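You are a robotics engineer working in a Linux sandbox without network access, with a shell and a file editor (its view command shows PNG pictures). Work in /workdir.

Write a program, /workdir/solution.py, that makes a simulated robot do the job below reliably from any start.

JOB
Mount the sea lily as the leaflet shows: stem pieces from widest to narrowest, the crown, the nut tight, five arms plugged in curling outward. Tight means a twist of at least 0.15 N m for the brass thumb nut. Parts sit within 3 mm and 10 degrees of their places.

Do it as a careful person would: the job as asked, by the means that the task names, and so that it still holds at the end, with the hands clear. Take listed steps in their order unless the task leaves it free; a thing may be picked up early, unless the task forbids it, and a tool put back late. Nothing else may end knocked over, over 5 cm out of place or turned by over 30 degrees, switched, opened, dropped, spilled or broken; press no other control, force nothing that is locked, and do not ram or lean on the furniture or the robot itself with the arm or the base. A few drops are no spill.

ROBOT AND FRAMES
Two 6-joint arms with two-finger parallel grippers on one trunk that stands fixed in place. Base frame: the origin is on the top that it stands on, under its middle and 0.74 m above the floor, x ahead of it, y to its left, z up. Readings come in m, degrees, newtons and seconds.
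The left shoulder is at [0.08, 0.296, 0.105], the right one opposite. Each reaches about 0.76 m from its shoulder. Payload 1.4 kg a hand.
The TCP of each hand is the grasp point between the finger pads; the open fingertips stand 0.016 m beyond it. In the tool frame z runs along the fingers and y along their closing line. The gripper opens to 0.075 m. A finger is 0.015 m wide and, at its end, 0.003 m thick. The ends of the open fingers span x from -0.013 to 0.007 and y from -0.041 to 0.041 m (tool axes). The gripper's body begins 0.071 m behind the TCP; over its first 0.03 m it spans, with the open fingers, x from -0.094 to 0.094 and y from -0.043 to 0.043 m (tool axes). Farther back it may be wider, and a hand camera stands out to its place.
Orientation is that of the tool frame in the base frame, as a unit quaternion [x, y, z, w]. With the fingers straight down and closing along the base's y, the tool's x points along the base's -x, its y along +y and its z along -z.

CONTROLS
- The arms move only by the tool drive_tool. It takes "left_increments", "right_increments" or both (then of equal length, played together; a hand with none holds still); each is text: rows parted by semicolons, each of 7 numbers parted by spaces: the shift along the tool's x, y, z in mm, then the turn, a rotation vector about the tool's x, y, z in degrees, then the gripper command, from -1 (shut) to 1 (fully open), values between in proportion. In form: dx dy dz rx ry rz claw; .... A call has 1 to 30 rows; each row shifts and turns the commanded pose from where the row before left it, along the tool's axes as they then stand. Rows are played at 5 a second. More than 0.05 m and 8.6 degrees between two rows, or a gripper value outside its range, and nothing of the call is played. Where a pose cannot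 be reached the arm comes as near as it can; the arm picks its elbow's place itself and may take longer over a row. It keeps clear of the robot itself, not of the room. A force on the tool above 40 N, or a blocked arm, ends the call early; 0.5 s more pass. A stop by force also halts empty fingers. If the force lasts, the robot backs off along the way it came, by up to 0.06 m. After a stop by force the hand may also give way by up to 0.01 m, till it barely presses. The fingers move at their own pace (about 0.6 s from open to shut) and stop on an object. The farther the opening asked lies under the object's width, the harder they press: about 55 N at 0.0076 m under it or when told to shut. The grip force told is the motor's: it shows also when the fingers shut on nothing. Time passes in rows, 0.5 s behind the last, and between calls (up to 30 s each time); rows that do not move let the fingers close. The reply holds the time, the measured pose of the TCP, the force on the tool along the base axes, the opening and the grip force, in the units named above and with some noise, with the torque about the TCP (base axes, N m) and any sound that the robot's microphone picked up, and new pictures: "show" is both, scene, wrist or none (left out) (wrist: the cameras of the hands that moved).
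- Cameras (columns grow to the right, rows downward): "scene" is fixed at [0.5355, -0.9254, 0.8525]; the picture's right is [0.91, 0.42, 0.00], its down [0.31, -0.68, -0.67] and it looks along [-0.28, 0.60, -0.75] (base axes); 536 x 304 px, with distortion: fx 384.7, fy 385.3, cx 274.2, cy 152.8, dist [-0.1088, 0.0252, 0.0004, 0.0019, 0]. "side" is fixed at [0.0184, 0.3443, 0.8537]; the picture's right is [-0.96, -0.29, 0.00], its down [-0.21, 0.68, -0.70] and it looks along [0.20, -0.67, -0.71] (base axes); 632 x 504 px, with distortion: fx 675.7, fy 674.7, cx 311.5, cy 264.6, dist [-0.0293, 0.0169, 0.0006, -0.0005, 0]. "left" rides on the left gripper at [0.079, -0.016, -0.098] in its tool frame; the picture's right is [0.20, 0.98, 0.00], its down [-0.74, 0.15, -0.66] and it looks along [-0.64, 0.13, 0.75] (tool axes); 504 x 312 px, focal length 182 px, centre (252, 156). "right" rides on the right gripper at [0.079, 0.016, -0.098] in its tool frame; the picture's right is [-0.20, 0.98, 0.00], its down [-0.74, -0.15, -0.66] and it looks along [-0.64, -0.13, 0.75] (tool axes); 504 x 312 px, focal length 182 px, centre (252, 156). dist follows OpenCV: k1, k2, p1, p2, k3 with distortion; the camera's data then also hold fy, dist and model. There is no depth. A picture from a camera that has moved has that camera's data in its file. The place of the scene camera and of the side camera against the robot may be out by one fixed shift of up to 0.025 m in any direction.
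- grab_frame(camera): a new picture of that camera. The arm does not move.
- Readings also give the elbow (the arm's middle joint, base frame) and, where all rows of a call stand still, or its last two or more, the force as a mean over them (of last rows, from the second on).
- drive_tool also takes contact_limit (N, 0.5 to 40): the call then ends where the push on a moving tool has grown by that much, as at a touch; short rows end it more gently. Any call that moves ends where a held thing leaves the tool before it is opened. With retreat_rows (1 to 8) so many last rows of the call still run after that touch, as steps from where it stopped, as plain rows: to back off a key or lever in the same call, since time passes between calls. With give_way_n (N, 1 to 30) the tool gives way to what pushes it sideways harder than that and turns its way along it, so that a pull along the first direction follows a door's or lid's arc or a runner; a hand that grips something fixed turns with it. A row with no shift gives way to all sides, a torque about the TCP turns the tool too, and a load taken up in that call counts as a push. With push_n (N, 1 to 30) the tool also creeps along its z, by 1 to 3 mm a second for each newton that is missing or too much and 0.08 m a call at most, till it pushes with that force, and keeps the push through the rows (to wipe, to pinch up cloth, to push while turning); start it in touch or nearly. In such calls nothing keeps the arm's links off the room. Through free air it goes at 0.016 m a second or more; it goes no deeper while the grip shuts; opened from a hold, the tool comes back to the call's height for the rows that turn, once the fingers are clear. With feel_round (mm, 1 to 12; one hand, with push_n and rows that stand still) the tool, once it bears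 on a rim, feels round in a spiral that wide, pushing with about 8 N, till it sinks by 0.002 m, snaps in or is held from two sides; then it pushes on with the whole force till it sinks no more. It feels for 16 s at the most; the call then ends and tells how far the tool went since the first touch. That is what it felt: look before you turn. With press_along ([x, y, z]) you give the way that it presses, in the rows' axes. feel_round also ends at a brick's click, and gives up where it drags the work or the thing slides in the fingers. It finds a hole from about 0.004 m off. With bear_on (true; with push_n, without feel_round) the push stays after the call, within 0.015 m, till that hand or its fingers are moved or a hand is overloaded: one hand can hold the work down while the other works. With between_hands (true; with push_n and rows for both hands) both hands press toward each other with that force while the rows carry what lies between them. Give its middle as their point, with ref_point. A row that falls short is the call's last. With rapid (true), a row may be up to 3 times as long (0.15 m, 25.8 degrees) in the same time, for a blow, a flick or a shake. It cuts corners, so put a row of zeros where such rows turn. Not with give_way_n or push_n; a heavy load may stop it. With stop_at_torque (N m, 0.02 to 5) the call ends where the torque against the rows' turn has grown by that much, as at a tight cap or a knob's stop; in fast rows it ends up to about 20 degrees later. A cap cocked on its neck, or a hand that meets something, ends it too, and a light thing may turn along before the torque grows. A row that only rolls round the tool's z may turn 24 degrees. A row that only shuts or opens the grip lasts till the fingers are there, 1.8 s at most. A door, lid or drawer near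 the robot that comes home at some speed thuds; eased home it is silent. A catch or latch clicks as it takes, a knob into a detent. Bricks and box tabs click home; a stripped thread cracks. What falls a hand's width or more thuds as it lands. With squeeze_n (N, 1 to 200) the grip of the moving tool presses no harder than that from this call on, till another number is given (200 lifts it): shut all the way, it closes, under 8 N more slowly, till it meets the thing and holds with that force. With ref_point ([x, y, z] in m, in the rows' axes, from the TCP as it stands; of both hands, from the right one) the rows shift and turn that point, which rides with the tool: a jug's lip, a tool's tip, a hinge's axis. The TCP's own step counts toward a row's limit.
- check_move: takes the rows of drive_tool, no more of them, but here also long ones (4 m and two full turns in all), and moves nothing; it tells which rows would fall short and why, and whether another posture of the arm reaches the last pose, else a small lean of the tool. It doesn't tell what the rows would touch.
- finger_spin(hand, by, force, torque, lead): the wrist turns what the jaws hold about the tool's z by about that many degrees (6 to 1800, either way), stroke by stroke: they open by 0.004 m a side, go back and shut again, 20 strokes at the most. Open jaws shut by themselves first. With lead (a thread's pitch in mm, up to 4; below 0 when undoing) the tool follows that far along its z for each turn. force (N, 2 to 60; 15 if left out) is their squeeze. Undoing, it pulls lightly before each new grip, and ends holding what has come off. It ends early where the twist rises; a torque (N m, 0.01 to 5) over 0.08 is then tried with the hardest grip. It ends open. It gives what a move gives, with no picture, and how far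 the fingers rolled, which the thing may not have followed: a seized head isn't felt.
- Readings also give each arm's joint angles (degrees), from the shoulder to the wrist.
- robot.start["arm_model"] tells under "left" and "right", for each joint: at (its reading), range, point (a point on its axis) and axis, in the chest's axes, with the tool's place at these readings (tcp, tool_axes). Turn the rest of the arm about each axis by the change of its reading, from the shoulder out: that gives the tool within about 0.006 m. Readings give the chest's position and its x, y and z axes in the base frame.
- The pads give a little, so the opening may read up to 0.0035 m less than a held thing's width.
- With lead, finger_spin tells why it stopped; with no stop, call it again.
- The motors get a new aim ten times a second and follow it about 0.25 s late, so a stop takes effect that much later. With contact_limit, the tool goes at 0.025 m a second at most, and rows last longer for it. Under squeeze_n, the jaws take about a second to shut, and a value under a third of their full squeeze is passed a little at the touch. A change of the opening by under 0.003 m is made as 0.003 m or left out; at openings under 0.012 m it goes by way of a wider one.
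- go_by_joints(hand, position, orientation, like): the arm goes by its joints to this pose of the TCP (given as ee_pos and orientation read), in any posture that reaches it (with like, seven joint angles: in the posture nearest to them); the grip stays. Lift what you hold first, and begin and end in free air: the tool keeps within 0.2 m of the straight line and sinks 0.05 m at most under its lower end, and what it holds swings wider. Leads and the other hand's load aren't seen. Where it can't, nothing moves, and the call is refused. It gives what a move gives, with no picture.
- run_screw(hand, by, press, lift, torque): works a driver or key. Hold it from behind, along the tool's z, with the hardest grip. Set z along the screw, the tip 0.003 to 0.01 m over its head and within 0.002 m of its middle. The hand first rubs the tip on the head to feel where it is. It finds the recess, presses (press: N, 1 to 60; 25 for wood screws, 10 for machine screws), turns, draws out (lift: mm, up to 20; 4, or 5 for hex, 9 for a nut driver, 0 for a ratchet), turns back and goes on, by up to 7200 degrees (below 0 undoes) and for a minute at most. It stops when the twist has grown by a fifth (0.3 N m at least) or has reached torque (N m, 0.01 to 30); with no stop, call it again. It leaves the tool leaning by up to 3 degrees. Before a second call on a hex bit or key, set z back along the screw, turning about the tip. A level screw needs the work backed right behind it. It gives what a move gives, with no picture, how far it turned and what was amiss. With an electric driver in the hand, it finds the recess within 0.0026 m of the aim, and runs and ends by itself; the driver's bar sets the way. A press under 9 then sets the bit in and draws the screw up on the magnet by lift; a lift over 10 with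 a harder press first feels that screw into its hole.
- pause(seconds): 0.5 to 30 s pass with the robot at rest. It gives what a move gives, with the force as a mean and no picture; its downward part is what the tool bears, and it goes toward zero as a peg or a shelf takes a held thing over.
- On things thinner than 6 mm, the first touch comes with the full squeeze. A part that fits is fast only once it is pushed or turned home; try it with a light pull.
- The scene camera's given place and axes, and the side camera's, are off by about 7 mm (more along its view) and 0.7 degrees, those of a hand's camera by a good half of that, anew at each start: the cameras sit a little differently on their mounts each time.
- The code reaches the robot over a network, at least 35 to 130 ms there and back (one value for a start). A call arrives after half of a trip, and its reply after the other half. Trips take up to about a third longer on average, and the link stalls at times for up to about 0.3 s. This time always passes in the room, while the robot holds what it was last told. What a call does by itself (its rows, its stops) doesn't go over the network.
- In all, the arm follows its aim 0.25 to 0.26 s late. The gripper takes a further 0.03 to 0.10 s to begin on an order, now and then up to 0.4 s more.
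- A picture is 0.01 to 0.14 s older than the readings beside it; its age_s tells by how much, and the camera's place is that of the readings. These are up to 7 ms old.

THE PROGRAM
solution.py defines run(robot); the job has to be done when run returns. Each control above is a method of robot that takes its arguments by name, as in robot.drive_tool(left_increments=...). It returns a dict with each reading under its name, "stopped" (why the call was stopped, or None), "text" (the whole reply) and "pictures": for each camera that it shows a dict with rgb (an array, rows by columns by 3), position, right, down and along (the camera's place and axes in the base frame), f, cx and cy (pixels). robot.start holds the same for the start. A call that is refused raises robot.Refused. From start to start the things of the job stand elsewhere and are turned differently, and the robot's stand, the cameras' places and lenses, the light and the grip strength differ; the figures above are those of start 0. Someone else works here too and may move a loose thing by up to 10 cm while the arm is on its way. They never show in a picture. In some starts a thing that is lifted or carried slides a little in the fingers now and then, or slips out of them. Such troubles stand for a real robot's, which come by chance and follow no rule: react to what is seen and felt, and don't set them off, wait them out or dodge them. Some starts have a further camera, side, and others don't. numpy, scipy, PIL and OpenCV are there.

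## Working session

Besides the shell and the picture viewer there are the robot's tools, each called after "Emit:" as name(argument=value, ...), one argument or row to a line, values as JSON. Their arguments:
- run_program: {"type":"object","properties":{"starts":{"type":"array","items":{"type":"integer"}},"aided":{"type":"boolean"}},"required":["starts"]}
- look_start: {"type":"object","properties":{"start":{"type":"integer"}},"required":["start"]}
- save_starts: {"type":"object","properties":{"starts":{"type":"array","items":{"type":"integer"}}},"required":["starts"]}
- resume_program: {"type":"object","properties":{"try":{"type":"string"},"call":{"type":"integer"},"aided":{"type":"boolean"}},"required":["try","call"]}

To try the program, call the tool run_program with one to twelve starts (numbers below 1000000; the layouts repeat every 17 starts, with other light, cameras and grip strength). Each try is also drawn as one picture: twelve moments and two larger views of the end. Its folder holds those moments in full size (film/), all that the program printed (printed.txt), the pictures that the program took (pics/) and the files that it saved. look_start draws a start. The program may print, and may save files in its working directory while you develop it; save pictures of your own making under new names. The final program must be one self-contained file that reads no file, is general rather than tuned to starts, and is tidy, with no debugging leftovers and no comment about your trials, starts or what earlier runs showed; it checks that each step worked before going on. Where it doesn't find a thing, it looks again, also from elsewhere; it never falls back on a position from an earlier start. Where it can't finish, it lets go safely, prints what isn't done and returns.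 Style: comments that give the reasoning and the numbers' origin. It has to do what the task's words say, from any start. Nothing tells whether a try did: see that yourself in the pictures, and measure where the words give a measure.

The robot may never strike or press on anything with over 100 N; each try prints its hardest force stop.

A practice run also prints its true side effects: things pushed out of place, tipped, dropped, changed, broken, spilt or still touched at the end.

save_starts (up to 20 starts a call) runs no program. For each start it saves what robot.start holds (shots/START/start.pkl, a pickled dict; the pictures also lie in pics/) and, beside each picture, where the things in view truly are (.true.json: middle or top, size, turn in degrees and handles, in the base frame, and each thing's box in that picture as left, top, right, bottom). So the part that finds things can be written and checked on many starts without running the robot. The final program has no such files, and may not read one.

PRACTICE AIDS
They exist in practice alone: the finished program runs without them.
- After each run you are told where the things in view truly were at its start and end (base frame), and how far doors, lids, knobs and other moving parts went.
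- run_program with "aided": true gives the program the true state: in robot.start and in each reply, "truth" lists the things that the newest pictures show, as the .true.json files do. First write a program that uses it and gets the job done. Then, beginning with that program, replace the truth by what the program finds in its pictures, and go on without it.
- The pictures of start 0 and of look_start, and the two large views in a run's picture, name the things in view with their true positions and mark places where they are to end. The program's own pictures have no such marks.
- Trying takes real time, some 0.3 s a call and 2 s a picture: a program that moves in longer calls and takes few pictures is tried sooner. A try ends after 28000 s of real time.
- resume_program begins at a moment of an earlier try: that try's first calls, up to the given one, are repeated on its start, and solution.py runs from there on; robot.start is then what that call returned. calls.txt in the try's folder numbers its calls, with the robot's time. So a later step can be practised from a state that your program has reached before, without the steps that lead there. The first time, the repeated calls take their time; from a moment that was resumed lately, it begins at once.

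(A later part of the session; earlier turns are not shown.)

```bash
cd /workdir && cat src/e_hand.py src/f_job.py
```

```text
# ---------------------------------------------------------------- moving

NO_LOAD = np.zeros((0, 4))


def block(middle, top, radius=0.0, half=(0, 0), yaw=0.0, foot=-1.0):
    """An upright obstacle: a box with half sides `half`, grown by `radius`."""
    return np.array([[middle[0], middle[1], yaw, *half, radius, foot, top]])


@lru_cache(None)
def hand_balls(opening):
    """The gripper as balls (x, y, z, radius) in the tool frame."""
    balls = [(0.079, 0.015, -0.098, 0.024), (0.04, 0.01, -0.115, 0.018)]  # the camera and its stalk
    for z in (0.012, 0.006, 0, -0.008, -0.018, -0.03, -0.046, -0.066):
        # Each finger is a wedge that thickens and widens toward a slide as long as the gripper's body.
        radius = np.interp(-z, [-0.013, 0.008, 0.017, 0.052], [0.0016, 0.0033, 0.005, 0.0155])
        front, back = 0.006 - radius, (0.85 * z - 0.019 if z > -0.05 else -0.096) + radius
        for x in np.linspace(front, min(front, back), 2 + int(abs(front - back) / (1.6 * radius))):
            balls += [(x, side * (opening / 2 + radius), z, radius) for side in (1, -1)]
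    balls += [(x, y, -0.086, 0.018) for x in np.linspace(-0.08, -0.006, 5) for y in np.linspace(-0.03, 0.03, 4)]
    return np.array(balls)


def clearance(balls, blocks):
    """The least distance from any ball to any block or to the table."""
    dx, dy = balls[:, None, 0] - blocks[:, 0], balls[:, None, 1] - blocks[:, 1]
    cos, sin = np.cos(blocks[:, 2]), np.sin(blocks[:, 2])
    level = np.hypot(np.maximum(np.abs(dx * cos + dy * sin) - blocks[:, 3], 0),
                     np.maximum(np.abs(dy * cos - dx * sin) - blocks[:, 4], 0)) - blocks[:, 5]
    upright = np.maximum(balls[:, None, 2] - blocks[:, 7], blocks[:, 6] - balls[:, None, 2])
    apart = np.hypot(np.maximum(level, 0), np.maximum(upright, 0)) + np.minimum(np.maximum(level, upright), 0)
    return (np.minimum(apart.min(1), balls[:, 2]) - balls[:, 3]).min()


class Hand:
    """The right hand, driven in true coordinates."""

    def __init__(self, robot):
        self.robot, self.model = robot, Model(robot.start)
        self.arm = self.model.arm
        self.q, self.side = self.model.joints(robot.start), np.zeros(6)
        self.opening = robot.start['right_width']  # the opening last asked for
        self.load = NO_LOAD  # what it holds, as balls in the tool frame
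        self.note(robot.start)

    def note(self, reply):
        q = self.model.joints(reply)
        self.side = self.side_at(q)
        self.q, self.reply, self.width = q, reply, reply['right_width']
        self.force = np.array(reply.get('right_mean force', reply['right_ft_force']))
        self.halted = bool(reply.get('stopped')) or 'out of reach' in reply['text']
        self.view = View(self.model, reply, self.side) if 'right' in reply.get('pictures', {}) else None

    def side_at(self, q):
        return np.clip(self.side + (q - self.q) / np.radians(0.12), -1, 1)

    @property
    def pose(self):
        return self.model.tool(self.q, self.side)

    def joints_for(self, pose, near=None, room=1.5):
        """Readings for a true pose that keep `room` degrees off the joints' limits, or None."""
        q = self.model.readings_for(pose, 0, near)
        return q if self.arm.room(q) >= room else None

    def rows(self, poses, first=None):
        """Rows that lead through poses as the motors read them.

        They start from the reading, not from the last command, so whatever the arm trails by
        is carried along and made up for.
        """
        last, rows = self.arm.chain(self.q if first is None else first)[0], []
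        for pose in poses:
            step = inverse(last) @ pose
            rows.append([*step[:3, 3] * 1000, *np.degrees(rotvec(step[:3, :3]))])
            last = pose
        return rows

    def text(self, rows):
        claw = np.clip(self.opening / 0.0375 - 1, -1, 1)
        return ';'.join(' '.join(f'{value:.4f}' for value in [*row, claw]) for row in rows)

    def play(self, rows, look=False, **options):
        """Plays rows; False if they were cut short."""
        rows = list(rows) + [[0] * 6] * (2 if look else 0)  # a picture lags, so the hand rests first
        for first in range(0, len(rows), 30):
            if look and first + 30 >= len(rows):
                options['show'] = 'wrist'
            self.note(self.robot.drive_tool(right_increments=self.text(rows[first:first + 30]), **options))
            if len(self.load) and self.width < 0.5 * self.held_width:
                self.load = NO_LOAD
                raise Slipped('a part slipped out of the fingers')
            if self.halted:
                return False
        return True

    def line(self, pose, step=0.02, onward=False, shake=0.0, **options):
        """Goes straight to a true pose.

        onward: the rows start at the last aim instead, as they have to when the hand was held back.
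        shake: degrees by which the joints swing on the way, which takes the sticking out of them.
        """
        q = self.model.readings_for(pose, self.side, self.q)
        if q is None:
            raise Trouble('a pose is out of reach')
        first = self.aim if onward else self.q
        q = self.model.readings_for(pose, self.side_at(q), q)
        start = self.arm.chain(first)[0]
        way = gap(start, self.arm.chain(q)[0])
        count = int(max(norm(way[:3]) / step, np.degrees(norm(way[3:])) / 6)) + 1
        poses = [stepped(start, way * k / count) for k in range(1, count + 1)]
        if shake:
            poses += poses[-1:] * 5
            swing = self.arm.jacobian(q)[1] @ np.radians([0.5, 1, -1, 1, 0.8, 0.8]) * shake
            fade = np.minimum(1, np.arange(len(poses))[::-1] / 4)
            poses = [stepped(p, swing * f * (-1) ** k) for k, (p, f) in enumerate(zip(poses[::-1], fade[::-1]))][::-1]
        self.aim = q
        return self.play(self.rows(poses, first), **options)

    def settle(self, pose, within=0.0008, tries=4):
        """Friction leaves the arm a millimetre or two off; a few nudges take that out.

        False if the hand stays far off: something is in its way, and more nudges would only press harder.
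        """
        before = np.inf
        for _ in range(tries):
            off = gap(self.pose, pose)
            if norm(off[:3]) < within and np.degrees(norm(off[3:])) < 1 or norm(off[:3]) > max(0.003, 0.7 * before):
                break
            before = norm(off[:3])
            self.line(pose, shake=1.0)
        return norm(gap(self.pose, pose)[:3]) < 0.004

    def touch(self, point, start, depth):
        """Lowers a held point (tool frame) from `start` until it is held up. Returns its height there."""
        axes = self.pose[:3, :3]
        self.settle(frame(start - axes @ point, axes), 0.001, 2)
        self.aim = self.q
        for down in np.arange(0.004, depth + 0.003, 0.004):
            self.line(frame(start - down * UP - axes @ point, axes), 0.002, onward=True, shake=1.0)
            z = place(self.pose, point)[2]
            if z > start[2] - down + 0.0025:
                self.line(frame([*start[:2], z + 0.003] - axes @ point, axes), onward=True)
                return z
        raise Trouble('felt nothing where the part is to go')

    def feed(self, point, target, end, taps=70):
        """Lowers a held point (tool frame) from over `target` to the height `end`, through any hole that it meets.

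        Neither hole nor hand is known to better than half a millimetre. So wherever the point is held up,
        the hole is taken to be less likely there, and the point is tried again at the likeliest place.
        """
        axes, bias = self.pose[:3, :3], np.zeros(2)

        def go(xy, height, shake=1.0):
            self.line(frame(np.r_[xy + bias, height] - axes @ point, axes), 0.002, onward=True, shake=shake)
            return place(self.pose, point)

        round_it = level_grid([0, 0], 0.006, 0.0002, 0)[..., :2].reshape(-1, 2)
        at_first = (1 + (norm(round_it) / 0.001) ** 2) ** -2
        self.aim, odds, middle, spot, z, deepest = self.q, at_first, target[:2], target[:2], target[2], None
        for _ in range(taps):
            aim = max(z - 0.006, end - 0.002)
            at = go(spot, aim)
            say('   tap', 0, (spot - target[:2]) * 1000, 'aim %.1f' % ((aim - target[2]) * 1000), (at - target) * 1000, self.force)
            if at[2] < end + 0.0005:
                return True
            bias += 0.3 * (spot - at[:2])
            if deepest is not None and at[2] < deepest - 0.0013:
                odds, middle, spot, z, deepest = at_first, at[:2], at[:2], at[2] + 0.001, at[2]
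            elif at[2] < aim + 0.002:
                z = aim
            else:
                deepest = at[2] if deepest is None else min(deepest, at[2])
                odds = odds * (1 - 0.8 * np.exp(-(norm(middle + round_it - at[:2]) / 0.0009) ** 2))
                odds = odds * (1 - 0.3 * np.exp(-(norm(middle + round_it - spot) / 0.0009) ** 2))
                go(spot, at[2] + 0.001, 0)
                spot, z = middle + round_it[odds.argmax()], at[2] + 0.002
                go(spot, z + 0.001)
        return False

    def look(self):
        self.play([], look=True)
        return self.view

    def grip(self, opening, **options):
        self.opening = opening
        self.play([[0] * 6] * 3, **options)

    def hold(self, load):
        self.load, self.held_width = load, self.width

    def release(self, opening, **options):
        self.load = NO_LOAD
        self.grip(opening, **options)

    def balls(self, q, opening=None, load=None):
        """Hand, load, wrist and forearm as balls in the room."""
        pose, _, at = self.arm.chain(q + self.model.errors(q, 0, self.model.x))
        opening = max(self.opening, self.width) if opening is None else opening
        local = np.vstack([hand_balls(round(opening, 3)), self.load if load is None else load])
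        knuckle = place(pose, [-0.044, 0, -0.125])
        links = [np.linspace(a, b, n) for a, b, n in ((knuckle, at[4], 3), (at[4], at[3], 3), (at[3], at[2], 7))]
        middles = place(self.model.stand(self.model.x), np.vstack([place(pose, local[:, :3]), *links]))
        return np.c_[middles, np.r_[local[:, 3], [0.036] * 13]]

    def between(self, a, b, step):
        """Joint angles from a to b, so close that the hand moves by about `step` between them."""
        tools = [self.arm.chain(q)[0] for q in np.linspace(a, b, 9)]
        ways = np.array([gap(p, n) for p, n in zip(tools, tools[1:])])
        count = int(8 * max(norm(ways[:, :3]).max(), 0.25 * norm(ways[:, 3:]).max()) / step) + 1
        return np.linspace(a, b, count + 1)[1:]

    def route(self, goal, blocks, margin=0.03):
        """Joint angles to pass on a short way to the goal that keeps `margin`, or else half of it, or None."""
        nodes = [self.q, goal]
        for q in (self.q, goal):
            pose = self.model.tool(q)
            turn = bearing(pose[:3, 3] - self.arm.foot)
            stops = [shifted(pose, UP * up - pose[:3, 2] * back)
                     for up, back in ((0.04, 0), (0.09, 0), (0.14, 0), (0, 0.06), (0.02, 0.12))]
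            stops += [frame(self.arm.foot + out * heading(turn) + z * UP, facing(turn, lean))
                      for out, z, lean in ((0.18, 0.13, 5), (0.17, 0.23, 25), (0.26, 0.32, 42), (0.4, 0.25, 35))]
            nodes += [n for n in map(self.joints_for, stops) if n is not None]
        nodes = np.array(nodes)
        free = [clearance(self.balls(q), blocks) for q in nodes]
        need = [min(margin, room - 0.3 * abs(room) - 0.0005) if k < 2 else margin for k, room in enumerate(free)]
        cost = norm((nodes[:, None] - nodes) * [1.3, 1, 1, 0.7, 0.7, 0.3]) + 0.15
        blocked = np.less(free, need)
        cost[blocked], cost[:, blocked] = 0, 0
        checked = set()
        while True:
            came = shortest_path(cost, indices=0, return_predecessors=True)[1]
            if came[1] < 0:
                return self.route(goal, blocks, margin / 2) if margin > 0.02 else None
            way = [1]
            while way[0] != 0:
                way.insert(0, came[way[0]])
            for a, b in zip(way, way[1:]):
                if (a, b) not in checked:
                    path = self.between(nodes[a], nodes[b], 0.008)
                    # Near a tight start or goal, the room asked for grows with the distance from it.
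                    out = 0.002 * np.arange(1, len(path) + 1)
                    wanted = np.minimum(margin, np.minimum(need[a] + out - out[0], need[b] + out[-1] - out))
                    if any(clearance(self.balls(q), blocks) < w for q, w in zip(path, wanted)):
                        cost[a, b] = 0
                        break
                    checked.add((a, b))
            else:
                return nodes[way]

    def paced(self, a, b, blocks):
        """Joint angles for the rows from a to b: slow at the ends and near obstacles, as a fast arm strays more."""
        path, last = self.between(a, b, 0.004), 0
        for k, q in enumerate(path, 1):
            stride = np.clip(min(clearance(self.balls(q), blocks) / 0.008, 1 + 0.7 * min(k, len(path) - k)), 2, 7)
            if k - last >= stride or k == len(path):
                last = k
                yield q

    def travel(self, pose, blocks, look=False):
        """Goes to a pose through free air."""
        for _ in range(3):
            goal = self.joints_for(pose)
            way = None if goal is None else self.route(goal, blocks)
            if way is None:
                raise Trouble('found no clear way for the arm')
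            path = [self.arm.chain(q)[0] for a, b in zip(way, way[1:]) for q in self.paced(a, b, blocks)]
            played = self.play(self.rows(path), look=look)
            if self.reply['stopped'] or played and norm(gap(self.pose, pose)[:3]) > 0.025:
                raise Trouble('the arm met something on its way')
            if played:
                return self.view
        raise Trouble('the arm did not get to its goal')

    def allowed(self, poses):
        """Whether the robot would let the hand, opened as it is now, pass these poses without meeting itself."""
        joints = [self.q]
        for q in map(self.joints_for, poses):
            if q is None:
                return False
            joints += list(self.between(joints[-1], q, 0.15))
        rows = self.rows(self.arm.chain(q)[0] for q in joints[1:])
        return 'fall short' not in self.robot.check_move(right_increments=self.text(rows))['text']

# ---------------------------------------------------------------- the job

ROD_TOP, CROWN_TOP, HOLDFAST_TOP, SLAB_TOP = 0.176, 0.166, 0.036, 0.026
ARM_OPENING = 0.02
RAISED = np.array([0, 0, 0, 0, 0, 0, 1, 1])  # a block's heights
# Hand poses to look from: distance and bearing from the arm's foot, height, turn of the camera from that
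# bearing, lean. They pass over or short of the rod and exercise every joint.
SURVEY = [(0.27, -60, 0.15, 45, 0), (0.25, -60, 0.15, 100, 0), (0.2, -55, 0.2, 45, 20), (0.16, -35, 0.15, 0, -4),
          (0.15, 0, 0.15, 0, -4), (0.15, 35, 0.15, 0, -4), (0.17, 65, 0.16, 0, 0), (0.23, 65, 0.15, -100, 0),
          (0.22, 55, 0.21, -50, 28), (0.25, 30, 0.22, -35, 30), (0.24, 5, 0.25, 0, 32), (0.27, -15, 0.22, 35, 27),
          (0.3, -35, 0.195, 20, 15), (0.37, -35, 0.2, 35, 30), (0.38, -15, 0.22, -15, 27)]


def name_of(disc):
    name = min((n for n in PARTS if PARTS[n].kind == disc.kind), key=lambda n: abs(PARTS[n].radius - disc.radius))
    return name if abs(PARTS[name].radius - disc.radius) < 0.0015 else None


def low_grip(axes):
    """The TCP's height at which the hand passes 3.5 mm over the table."""
    balls = hand_balls(0.03)
    return 0.0035 - (balls[:, :3] @ axes[2] - balls[:, 3]).min()


def opening_for(name):
    return ARM_OPENING + 0.01 if name == 'arm' else min(0.075, 2 * PARTS[name].radius + 0.015)


class Job:
    def __init__(self, robot):
        self.hand = Hand(robot)
        self.foot = self.hand.arm.foot
        self.base = self.holder = self.crown = None  # each (x, y, yaw)
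        self.easel = np.zeros((0, 8))
        self.loose = {}  # name: pose, of the parts that stand or lie about
        self.mounted, self.offsets = [], []
        self.waiting, self.plugged = list(range(5)), []  # the holder's and the crown's holes that have an arm
        self.carried = self.held = None  # the name of the part in the hand, and its pose there
        self.last_seen = self.foot + 0.2 * heading(0)  # where to look first for a missing part
        self.base_home = self.holder_home = None  # how base and holder are to be left, once they have been moved
        self.base_turns = False  # whether the base goes along when the crown is turned

    # ---- the scene

    def polar(self, out, turn, z, twist, lean):
        return frame(self.foot + out * heading(turn) + z * UP, facing(turn + twist, lean))

    def turn_to(self, point):
        return bearing(point[:2] - self.foot[:2])

    def twist_of(self, pose):
        """By how much the hand's camera looks to the left of straight out."""
        return wrap(bearing(pose[:3, 1]) - 90 - self.turn_to(pose[:3, 3]))

    @property
    def rod(self):
        return np.r_[self.base[:2], 0]

    @property
    def stack_top(self):
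        return HOLDFAST_TOP + sum(PARTS[name].height for name in self.mounted)

    def stand_of(self, hole, holder=None):
        """The frame of the arm in a hole of the holder. Its peg has play, so it leans toward its curl."""
        pose = flat_pose(self.holder if holder is None else holder)
        return pose @ frame([0.034 * (hole - 2), 0, 0.02], yawed(90) @ rot([0, ARM_LEAN, 0]))

    def socket_of(self, k):
        """The frame of an arm seated in a socket of the crown."""
        turn = np.degrees(self.crown[2]) + 72 * k
        return frame(np.r_[self.crown[:2], CROWN_TOP] + SOCKET_OUT * heading(turn), yawed(turn))

    def blocks(self, but=()):
        """Everything that the arm has to keep clear of. `but` may name parts, 'holder' and sockets."""
        blocks = [self.easel, block([0, 0], 1.0, 0.045)]
        if 'foot' not in but:
            blocks.append(block(self.foot, 0.16, 0.045))
        blocks += [part_blocks(name, pose) for name, pose in self.loose.items() if name not in but]
        if self.base is not None:
            if 'slab' not in but:
                blocks.append(block(self.rod, SLAB_TOP + 0.001, 0.03, (0.06, 0.038), self.base[2]))
            z = HOLDFAST_TOP
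            blocks += [block(self.rod, z, 0.03), block(self.rod, ROD_TOP, 0.003)]
            for part in map(PARTS.get, self.mounted):
                blocks.append(block(self.rod, z + part.height, part.radius, foot=z))
                z += part.height
        if self.holder is not None and 'holder' not in but:
            blocks.append(block(self.holder, 0.021, 0, (0.09, 0.03), self.holder[2]))
            blocks += [part_blocks('arm', self.stand_of(hole)) for hole in self.waiting]
        blocks += [part_blocks('arm', self.socket_of(k)) for k in self.plugged if k not in but]
        return np.vstack(blocks)

    def clear(self, poses, opening, blocks, margin=0.004, room=3):
        """Whether the empty hand can take these poses, that far from the blocks and off the table."""
        for pose in poses:
            q = self.hand.joints_for(pose, room=room)
            if q is None:
                return False
            if clearance(self.hand.balls(q, opening, NO_LOAD) + margin * np.r_[UP, 0], blocks + margin * RAISED) < margin:
                return False
        return True

    # ---- looking

    def look_at(self, point, distances, twists=(0, 20, -20, 40, -40), slopes=(42, 35, 50, 28, 58), liked=lambda eye: True):
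        """A picture that shows the point between its top and the fingers, 19 or 11 degrees off the fingers' way.

        The camera takes the first distance, slope (from upright) and twist that it can and that is `liked`.
        None if there is no such place.
        """
        hand, blocks = self.hand, self.blocks()
        for distance, off, slope, twist in product(distances, (19, 11), slopes, twists):
            turn = self.turn_to(point) + twist
            eye, axes = point - distance * facing(turn, slope)[:, 2], facing(turn, slope - off)
            pose = frame(eye - axes @ hand.model.mount()[:3, 3], axes)
            if liked(eye) and self.can_look_from(pose, blocks):
                return hand.travel(pose, blocks, look=True)
        return None

    def can_look_from(self, pose, blocks, off_foot=0.07):
        hand, q = self.hand, self.hand.joints_for(pose, room=3)
        return (q is not None and clearance(hand.balls(q), blocks) > 0.012 and self.off_foot(q) > off_foot
                and hand.route(q, blocks) is not None)

    def off_foot(self, q):
        """How far the hand keeps from the axis of the arm's own pedestal."""
        balls = self.hand.balls(q, 0.075, NO_LOAD)[:-13]
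        return clearance(balls + [0, 0, 1, 0], block(self.foot, 1.17))

    def tour(self, near):
        """Pictures from the places of the survey, first from those that look toward `near`."""
        poses = [self.polar(*stop) for stop in SURVEY]
        for pose in sorted(poses, key=lambda p: norm(place(p, [0, 0, p[2, 3] / -p[2, 2]])[:2] - near[:2])):
            if self.can_look_from(pose, self.blocks(), 0):
                yield self.hand.travel(pose, self.blocks(), look=True)

    def locate(self, shape, last, views):
        """Where the slab or the holder is, by these pictures or else by more of them."""
        views = [view for view in views if view is not None]
        x = fit_shape(views, shape, last)
        if x is not None and norm(x[:2] - last[:2]) < 0.003:
            return x
        for view in chain(views[-1:], self.tour(last)):
            views = [other for other in views[-2:] if other is not view] + [view]
            x = find_shape(views, shape, last, 0.14)
            if x is not None:
                return x
        raise Trouble(f'the {shape.name} is nowhere to be seen')

    def locate_holder(self, views):
        holder = self.locate(HOLDER, self.holder, views)
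        self.holder = np.r_[holder[:2], self.holder[2] + wrap(holder[2] - self.holder[2], np.pi)]

    def face_holder(self, views):
        """The holder is alike at both ends. The arms' curls, paler than the gaps between them, tell its sides apart."""
        def contrast(holder, view):
            curls = np.vstack([place(self.stand_of(hole, holder), ARM[-5:-1, :3]) for hole in self.waiting])
            points = curls + np.array([0, 0.017, -0.017])[:, None, None] * heading(np.degrees(holder[2]))
            shade, shown = np.log(pale(view.colours(points))), view.sees(points).all(0)
            return ((shade[0] - shade[1:].mean(0)) * shown).mean()

        turned = self.holder + [0, 0, np.pi]
        say('curl', sum(contrast(self.holder, view) for view in views), sum(contrast(turned, view) for view in views))
        if sum(contrast(turned, view) - contrast(self.holder, view) for view in views) > 0.25:
            self.holder = turned

    def take_in(self, views):
        """Notes the parts that stand upright on the table in these pictures."""
        discs = [d for view in views for d in find_discs(view)]
        crowns = [d for d in discs if d.kind == 'crown']
        # A socket of the crown, or the holdfast round the rod, can pass for a stem piece.
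        discs = [d for d in discs if d.kind == 'crown' or not any(norm((d.top - c.top)[:2]) < 0.036 for c in crowns)]
        discs = [d for d in discs if norm((d.top - self.rod)[:2]) > 0.06]
        found = {}
        for group in sorted(group_discs(discs, 0.005), key=len):
            name = name_of(group[0]._replace(radius=np.median([d.radius for d in group[:3]])))
            if name and name not in self.mounted:
                found[name] = frame(group[0].top * [1, 1, 0.5])
        self.loose.update(found)
        return found

    def survey(self):
        """Looks at the table from many sides, learns the arm's errors from that, and finds the things."""
        hand = self.hand
        views = [hand.travel(self.polar(*stop), self.blocks(), look=True) for stop in SURVEY]
        calibrate(hand.model, views)
        for _ in range(2):
            spots, misfit = calibrate(hand.model, views, level_marks(views), rounds=8)
        self.easel = easel_blocks(spots)
        self.base = find_shape(views, SLAB, self.foot + 0.32 * heading(0), 0.2)
        self.holder = find_shape(views, HOLDER, self.foot + 0.48 * heading(-18), 0.24)
        if misfit > 1 or self.base is None or self.holder is None:
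            raise Trouble('could not make out the base and the holder')
        self.holder[2] = np.radians(self.turn_to(self.holder) + wrap(np.degrees(self.holder[2]) - self.turn_to(self.holder), 180))
        self.face_holder(views)
        self.take_in(views)
        self.views = views
```

```bash
cd /workdir && cat src/g_parts.py src/h_stack.py
```

```text
    # ---- taking parts from the table

    def seek(self, name):
        """Looks round until the part shows, standing or fallen."""
        self.hand.opening = 0.075
        for view in self.tour(self.last_seen):
            if name in self.take_in([view]):
                return
        raise Trouble(f'the {name} is nowhere to be seen')

    def grasp_on(self, name, pose, yaw, lean, short=0.0):
        """A grasp across a round part, 8 mm under its top if it stands. The TCP stays `short` of that point."""
        axes, floor = facing(yaw, lean), lowest(name, pose)
        at = np.r_[pose[:2, 3], floor + PARTS[name].height - 0.008 if stands(pose) else pose[2, 3]] - short * axes[:, 2]
        return frame([*at[:2], max(at[2], floor + low_grip(axes))], axes)

    def hover_over(self, grasp):
        out = (grasp[:3, 3] - self.foot) * [1, 1, 0]
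        return shifted(grasp, 0.04 * UP + out / norm(out) * np.clip(0.125 - norm(out), 0, 0.03))

    def fits(self, name, grasp, ask=True):
        """Whether a grasp is within reach and clear of other things and of the robot itself.

        Near its own pedestal only the robot can tell; it is asked about a place 4 mm nearer still.
        """
        hand, hover, opening = self.hand, self.hover_over(grasp), opening_for(name)
        if not self.clear([grasp, hover], opening, self.blocks(but=[name, 'foot'] + ['slab'] * bool(grasp[2, 3] > 0.038))):
            return False
        room, turn = self.off_foot(hand.joints_for(grasp)), self.turn_to(grasp[:3, 3])
        if room > 0.08 or room < 0.01 or not ask:
            return room > 0.08
        before = self.polar(0.22, turn, 0.12, np.clip(self.twist_of(grasp), -90, 90), 0)
        return hand.allowed([before] + [shifted(pose, -0.004 * heading(turn)) for pose in (hover, grasp)])

    def lean_for_rod(self, name):
        """The least lean with which the wrist can hold the part over the rod."""
        over = self.rod + (ROD_TOP + PARTS[name].height + 0.016) * UP
        for lean in range(8, 41, 2):
            if self.hand.joints_for(frame(over, facing(self.turn_to(over), lean)), room=3) is not None:
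                return lean
        raise Trouble('the rod is out of reach')

    def final_grasps(self, name, pose):
        """Grasps with which the part can be brought to its place."""
        if upright(name, pose):
            lean, turn = self.lean_for_rod(name), self.turn_to(pose[:3, 3])
            for more, twist in product((0, 8, 16), (0, -20, 20, -40, 40, -60, 60, -80, 80)):
                yield self.grasp_on(name, pose, turn + twist, lean + more)

    def grasps(self, name, pose, leans, short=0.0):
        turn = self.turn_to(pose[:3, 3])
        yaws = turn + np.array([-30, -45, 45, -15, -60, 60, 0]) if stands(pose) else bearing(pose[:3, 2]) + np.array([0, 180])
        return [self.grasp_on(name, pose, yaw, lean, short) for lean in leans for yaw in yaws]

    def tipping_grasps(self, name, pose):
        """(grasp, lean to set down at) that bring a fallen part a quarter turn nearer to upright.

        Camera and gripper keep the hand between -40 and 48 degrees of lean on the table. A part that is
        set down up to 18 degrees short of upright falls the rest of the way.
        """
        for first, then in ((-40, 48), (48, -40), (-32, 48), (40, -40), (-24, 48)):
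            for grasp in [] if upright(name, pose) else self.grasps(name, pose, [first]):
                after = facing(0, then) @ grasp[:3, :3].T @ pose[:3, 2]
                if abs(after[2]) < 0.1 if stands(pose) else after[2] > 0.9 or name != 'crown':
                    yield grasp, then

    def spot_for(self, name, held, lean, wanted=lambda pose: True):
        """A pose of the hand that sets the part down on a free spot of the table, or None."""
        here = self.loose[name][:3, 3] if name in self.loose else self.hand.pose[:3, 3]
        spots = [self.foot + out * heading(turn) for out in (0.19, 0.22, 0.25, 0.29) for turn in range(-40, 80, 10)]
        others = self.blocks(but=[name]) + [0, 0, 0, 0, 0, 0, -1, 1]
        for spot, twist in product(sorted(spots, key=lambda s: norm(s - here)), (-40, 40, 0, -60, 60)):
            pose = frame(spot, facing(self.turn_to(spot) + twist, lean) @ held[:3, :3])
            goal = pose @ inverse(held)
            rise = max(0.0005 - lowest(name, pose), low_grip(goal[:3, :3]) - 0.001 - goal[2, 3]) * UP
            pose, goal = shifted(pose, rise), shifted(goal, rise)
            if clearance(part_balls(name, pose) + [0, 0, 0.1, 0], others) > 0.025:
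                if self.fits(name, goal, ask=False) and wanted(pose):
                    return goal
        return None

    def plan(self, name):
        """A grasp on a loose part and, unless that grasp will do, where to set the part down for a better one."""
        pose = self.loose[name]
        for grasp in self.final_grasps(name, pose):
            if self.fits(name, grasp):
                return grasp, None

        def handy(there):
            there = settled(name, there)
            ahead = chain(self.final_grasps(name, there), (grasp for grasp, _ in self.tipping_grasps(name, there)))
            return any(self.fits(name, grasp, ask=False) for grasp in ahead)

        # Close to its own foot the arm gets in only by leaning back, and at last with the very fingertips.
        shifting = ((grasp, lean) for short, leans in ((0, (0, -10, 15, -20, 30, -30, -40, 42)), (0.014, (-15, -28, -38)))
                    for lean in leans for grasp in self.grasps(name, pose, [lean], short))
        for grasp, lean in chain(self.tipping_grasps(name, pose), shifting):
            if self.fits(name, grasp):
                goal = self.spot_for(name, inverse(grasp) @ pose, lean, handy)
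                if goal is not None:
                    return grasp, goal
        raise Trouble(f'the {name} is out of reach')

    def pick(self, name, grasp):
        """Lifts a loose part. False if it is no longer there, or the fingers did not get it."""
        hand, before = self.hand, self.loose[name]
        self.last_seen = before[:3, 3]
        view = hand.travel(self.hover_over(grasp), self.blocks(), look=True)
        if name not in self.take_in([view]):
            say('not seen', name)
            del self.loose[name]
            return False
        if norm(gap(before, self.loose[name]) * [1, 1, 1, 0.02, 0.02, 0.02]) > 0.004:
            say('moved', name, (self.loose[name] - before)[:3, 3] * 1000)
            return False
        grasp = self.loose[name] @ inverse(before) @ grasp
        hand.line(shifted(grasp, 0.006 * UP), 0.008)
        there = hand.settle(grasp, 0.0012)
        hand.grip(0, look=True)
        say('grip', name, there, hand.width, hand.reply['right_grasp_force'], (inverse(hand.pose) @ self.loose[name])[:3, 3] * 1000)
        if abs(hand.width + 0.002 - 2 * (0.0038 if name == 'arm' else PARTS[name].radius)) > 0.003:
            hand.grip(opening_for(name))
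            hand.line(self.hover_over(grasp))
            return False
        self.carry(name, self.loose.pop(name), grasp)
        hand.line(self.hover_over(grasp))
        return True

    def carry(self, name, pose, grasp):
        """Notes how the part lies in the hand. The fingers have drawn it to their middle."""
        self.carried, self.held = name, inverse(self.hand.pose) @ pose
        self.held[1, 3] = (inverse(grasp) @ pose)[1, 3]
        self.hand.hold(part_balls(name, self.held))

    def put_down(self, goal):
        hand, name = self.hand, self.carried
        hand.travel(self.hover_over(goal), self.blocks())
        hand.line(shifted(goal, 0.008 * UP))
        hand.settle(goal, 0.0015)
        self.loose[name] = settled(name, hand.pose @ self.held)
        hand.release(opening_for(name))
        hand.line(self.hover_over(goal))

    def take(self, name):
        """Gets a part into the hand so that it can be brought to its place."""
        for _ in range(12):
            if name not in self.loose:
                self.seek(name)
            self.hand.grip(opening_for(name))
            grasp, goal = self.plan(name)
            say('plan', name, self.loose[name][:3, 3] * 1000, self.twist_of(grasp), lean_of(grasp), None if goal is None else (goal[:3, 3] * 1000, self.twist_of(goal), lean_of(goal)))
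            if self.pick(name, grasp):
                if goal is None:
                    return
                self.put_down(goal)
        raise Trouble(f'could not take hold of the {name}')

    # ---- stem, crown and nut

    @property
    def bias(self):
        """By how much the hand had to miss the rod, as it was seen, to get the pieces on."""
        return np.sum(self.offsets, 0) / (len(self.offsets) + 0.5) + np.zeros(3)

    def wring(self, pose_at, start, end, step=5, **options):
        """Leads the hand through the poses pose_at(start ... end); False if it was stopped."""
        hand = self.hand
        joints = [hand.model.readings_for(pose_at(turn), hand.side, hand.q)
                  for turn in np.linspace(start, end, int(abs(end - start) / step) + 2)[1:]]
        if any(q is None for q in joints):
            raise Trouble('a pose is out of reach')
        return hand.play(hand.rows(hand.arm.chain(q)[0] for q in joints), **options)

    def swing_round(self, middle, by, drift=(0, 0)):
        """Turns the hand about an upright axis, which meanwhile moves by `drift`."""
        start = shifted(self.hand.pose, -np.r_[middle[:2], 0])
        self.wring(lambda share: frame(np.r_[middle[:2] + share * np.array(drift), 0], yawed(share * by)) @ start,
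                   0, 1, 3 / max(abs(by), 3))

    def bring_to_rod(self, name):
        """Takes a part over the rod. Returns its bore's lower end (tool frame), the hand's axes and a picture."""
        hand = self.hand
        self.take(name)
        up = self.held[:3, 2] * np.sign((hand.pose @ self.held)[2, 2])
        point = self.held[:3, 3] - up * PARTS[name].height / 2
        for _ in range(3):
            axes, before = facing(self.turn_to(self.rod), lean_of(hand.pose)), self.base
            axes = rot(np.cross(axes @ up, UP)) @ axes
            # 14 mm over the rod leave room for a part that has slid down in the fingers.
            view = hand.travel(frame(self.rod + (ROD_TOP + 0.014) * UP - axes @ point, axes), self.blocks(), look=True)
            self.last_seen = self.rod
            base = self.locate(SLAB, before, [view])
            say('at rod', hand.width, (base - before) * 1000)
            if norm(base[:2] - before[:2]) < 0.002 and hand.view is view:
                return point, axes, view
            self.base = base
            say('base moved', base - before)
        raise Trouble('the base does not stay in its place')

    def is_mounted(self, name, view):
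        """Whether this part is the top of the stack."""
        top, view = self.stack_top + PARTS[name].height, view or self.hand.look()
        if name == 'crown':
            return fit_crown(view, self.rod + top * UP, None, range(5))[1] > 0.4
        say('stack', (stack_height(view, self.rod) - top) * 1000)
        return abs(stack_height(view, self.rod) - top) < 0.009

    def mount(self, name, again):
        """Slides a stem piece or the crown on the rod."""
        hand = self.hand
        if again and self.is_mounted(name, self.look_at(self.rod + 0.13 * UP, (0.2, 0.24))):
            return self.mounted.append(name)
        point, axes, view = self.bring_to_rod(name)
        start = self.rod + self.bias + (ROD_TOP + 0.009) * UP
        hand.settle(frame(start - axes @ point, axes))
        if not hand.feed(point, start, ROD_TOP - 0.02):
            raise Trouble(f'the {name} does not go on the rod')
        self.offsets.append((place(hand.pose, point) - self.rod) * [1, 1, 0])
        # The hand follows the part down as far as the rod's tip leaves room under the gripper's body.
        seat = frame(self.rod + self.offsets[-1] + (self.stack_top + 0.001) * UP - axes @ point, axes)
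        hand.line(shifted(seat, max(0, ROD_TOP - 0.066 - seat[2, 3]) * UP), step=0.008)
        if name == 'crown':
            # The leaflet has one arm over the slab's long side.
            yaw = fit_crown(view, place(view.tool, point) + TOPS['crown'] * UP, None, range(5))[0][2]
            self.swing_round(self.rod, wrap(np.degrees(self.base[2] - yaw) - 90, 72))
        hand.release(min(0.075, opening_for(name) + 0.01))
        hand.line(frame([*hand.pose[:2, 3], ROD_TOP + 0.025], hand.pose[:3, :3]))
        hand.line(frame(self.rod + (ROD_TOP + 0.025) * UP, axes), look=True)
        view = self.look_at(self.rod + CROWN_TOP * UP, (0.18, 0.21)) if name == 'crown' else hand.view
        if not self.is_mounted(name, view):
            raise Trouble(f'the {name} is not on the stack')
        self.mounted.append(name)

    def screw_nut(self, again):
        hand = self.hand
        point, axes, _ = self.bring_to_rod('nut')
        # Over the thread the nut sinks by only 4 mm, so a slide in the fingers has to be felt for first.
        tip = self.rod + self.bias + ROD_TOP * UP
        slid = hand.touch(point, tip + 0.01 * UP + 0.0065 * axes[:, 1], 0.014) - (ROD_TOP - 0.001)
        say('nut touch', slid * 1000)
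        slid = slid if slid > 0.002 else 0
        hand.settle(frame(tip + (slid + 0.003) * UP - axes @ point, axes), 0.0005)
        if not hand.feed(point, tip + (slid + 0.003) * UP, ROD_TOP + slid - 0.0035):
            raise Trouble('the nut does not go on the rod')
        z = ROD_TOP - 0.0045

        def at(turn):
            return frame(self.rod + (z + slid) * UP + yawed(turn) @ (self.bias / 2 - axes @ point) + self.bias / 2, yawed(turn) @ axes)

        def now():
            return wrap(bearing(hand.pose[:3, 1]) - bearing(axes[:, 1]))

        swing = next(s for s in range(55, 15, -5) if all(hand.joints_for(at(t), room=3) is not None for t in (s, -s)))
        idle, turned = [], 0
        for stroke in range(70):
            before = now()
            free = self.wring(at, before, -swing, stop_at_torque=0.2)
            turned += before - now()
            z = max(ROD_TOP - 0.0095, z - (before - now()) / 360 * 0.001)
            twist = hand.reply['right_wrist_torque'][2]
            say('stroke', stroke, '%.0f' % turned, hand.width, twist, hand.force)
            if free:
                idle.append(twist)
            else:
                hand.aim, goal = hand.q, now()
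                while goal > -swing and twist - np.median(idle or [0]) < 0.28:
                    goal -= 4
                    hand.line(at(goal), onward=True)
                    twist = hand.reply['right_wrist_torque'][2]
                    say('  more', '%.1f %.1f' % (goal, now()), twist)
                if twist - np.median(idle or [0]) >= 0.28:
                    break
            hand.release(0.034)
            slid = 0
            self.wring(at, now(), swing, step=8)
            hand.settle(at(swing), 0.0007, 2)
            hand.grip(0)
            if abs(hand.width - 2 * PARTS['nut'].radius) > 0.003:
                raise Trouble('the nut has come off the rod')
        else:
            raise Trouble('the nut does not get tight')
        say('nut tight', turned, twist - np.median(idle or [0]))
        hand.release(0.045)
        self.mounted.append('nut')
        hand.line(shifted(hand.pose, 0.012 * UP - 0.03 * heading(self.turn_to(self.rod))))
```

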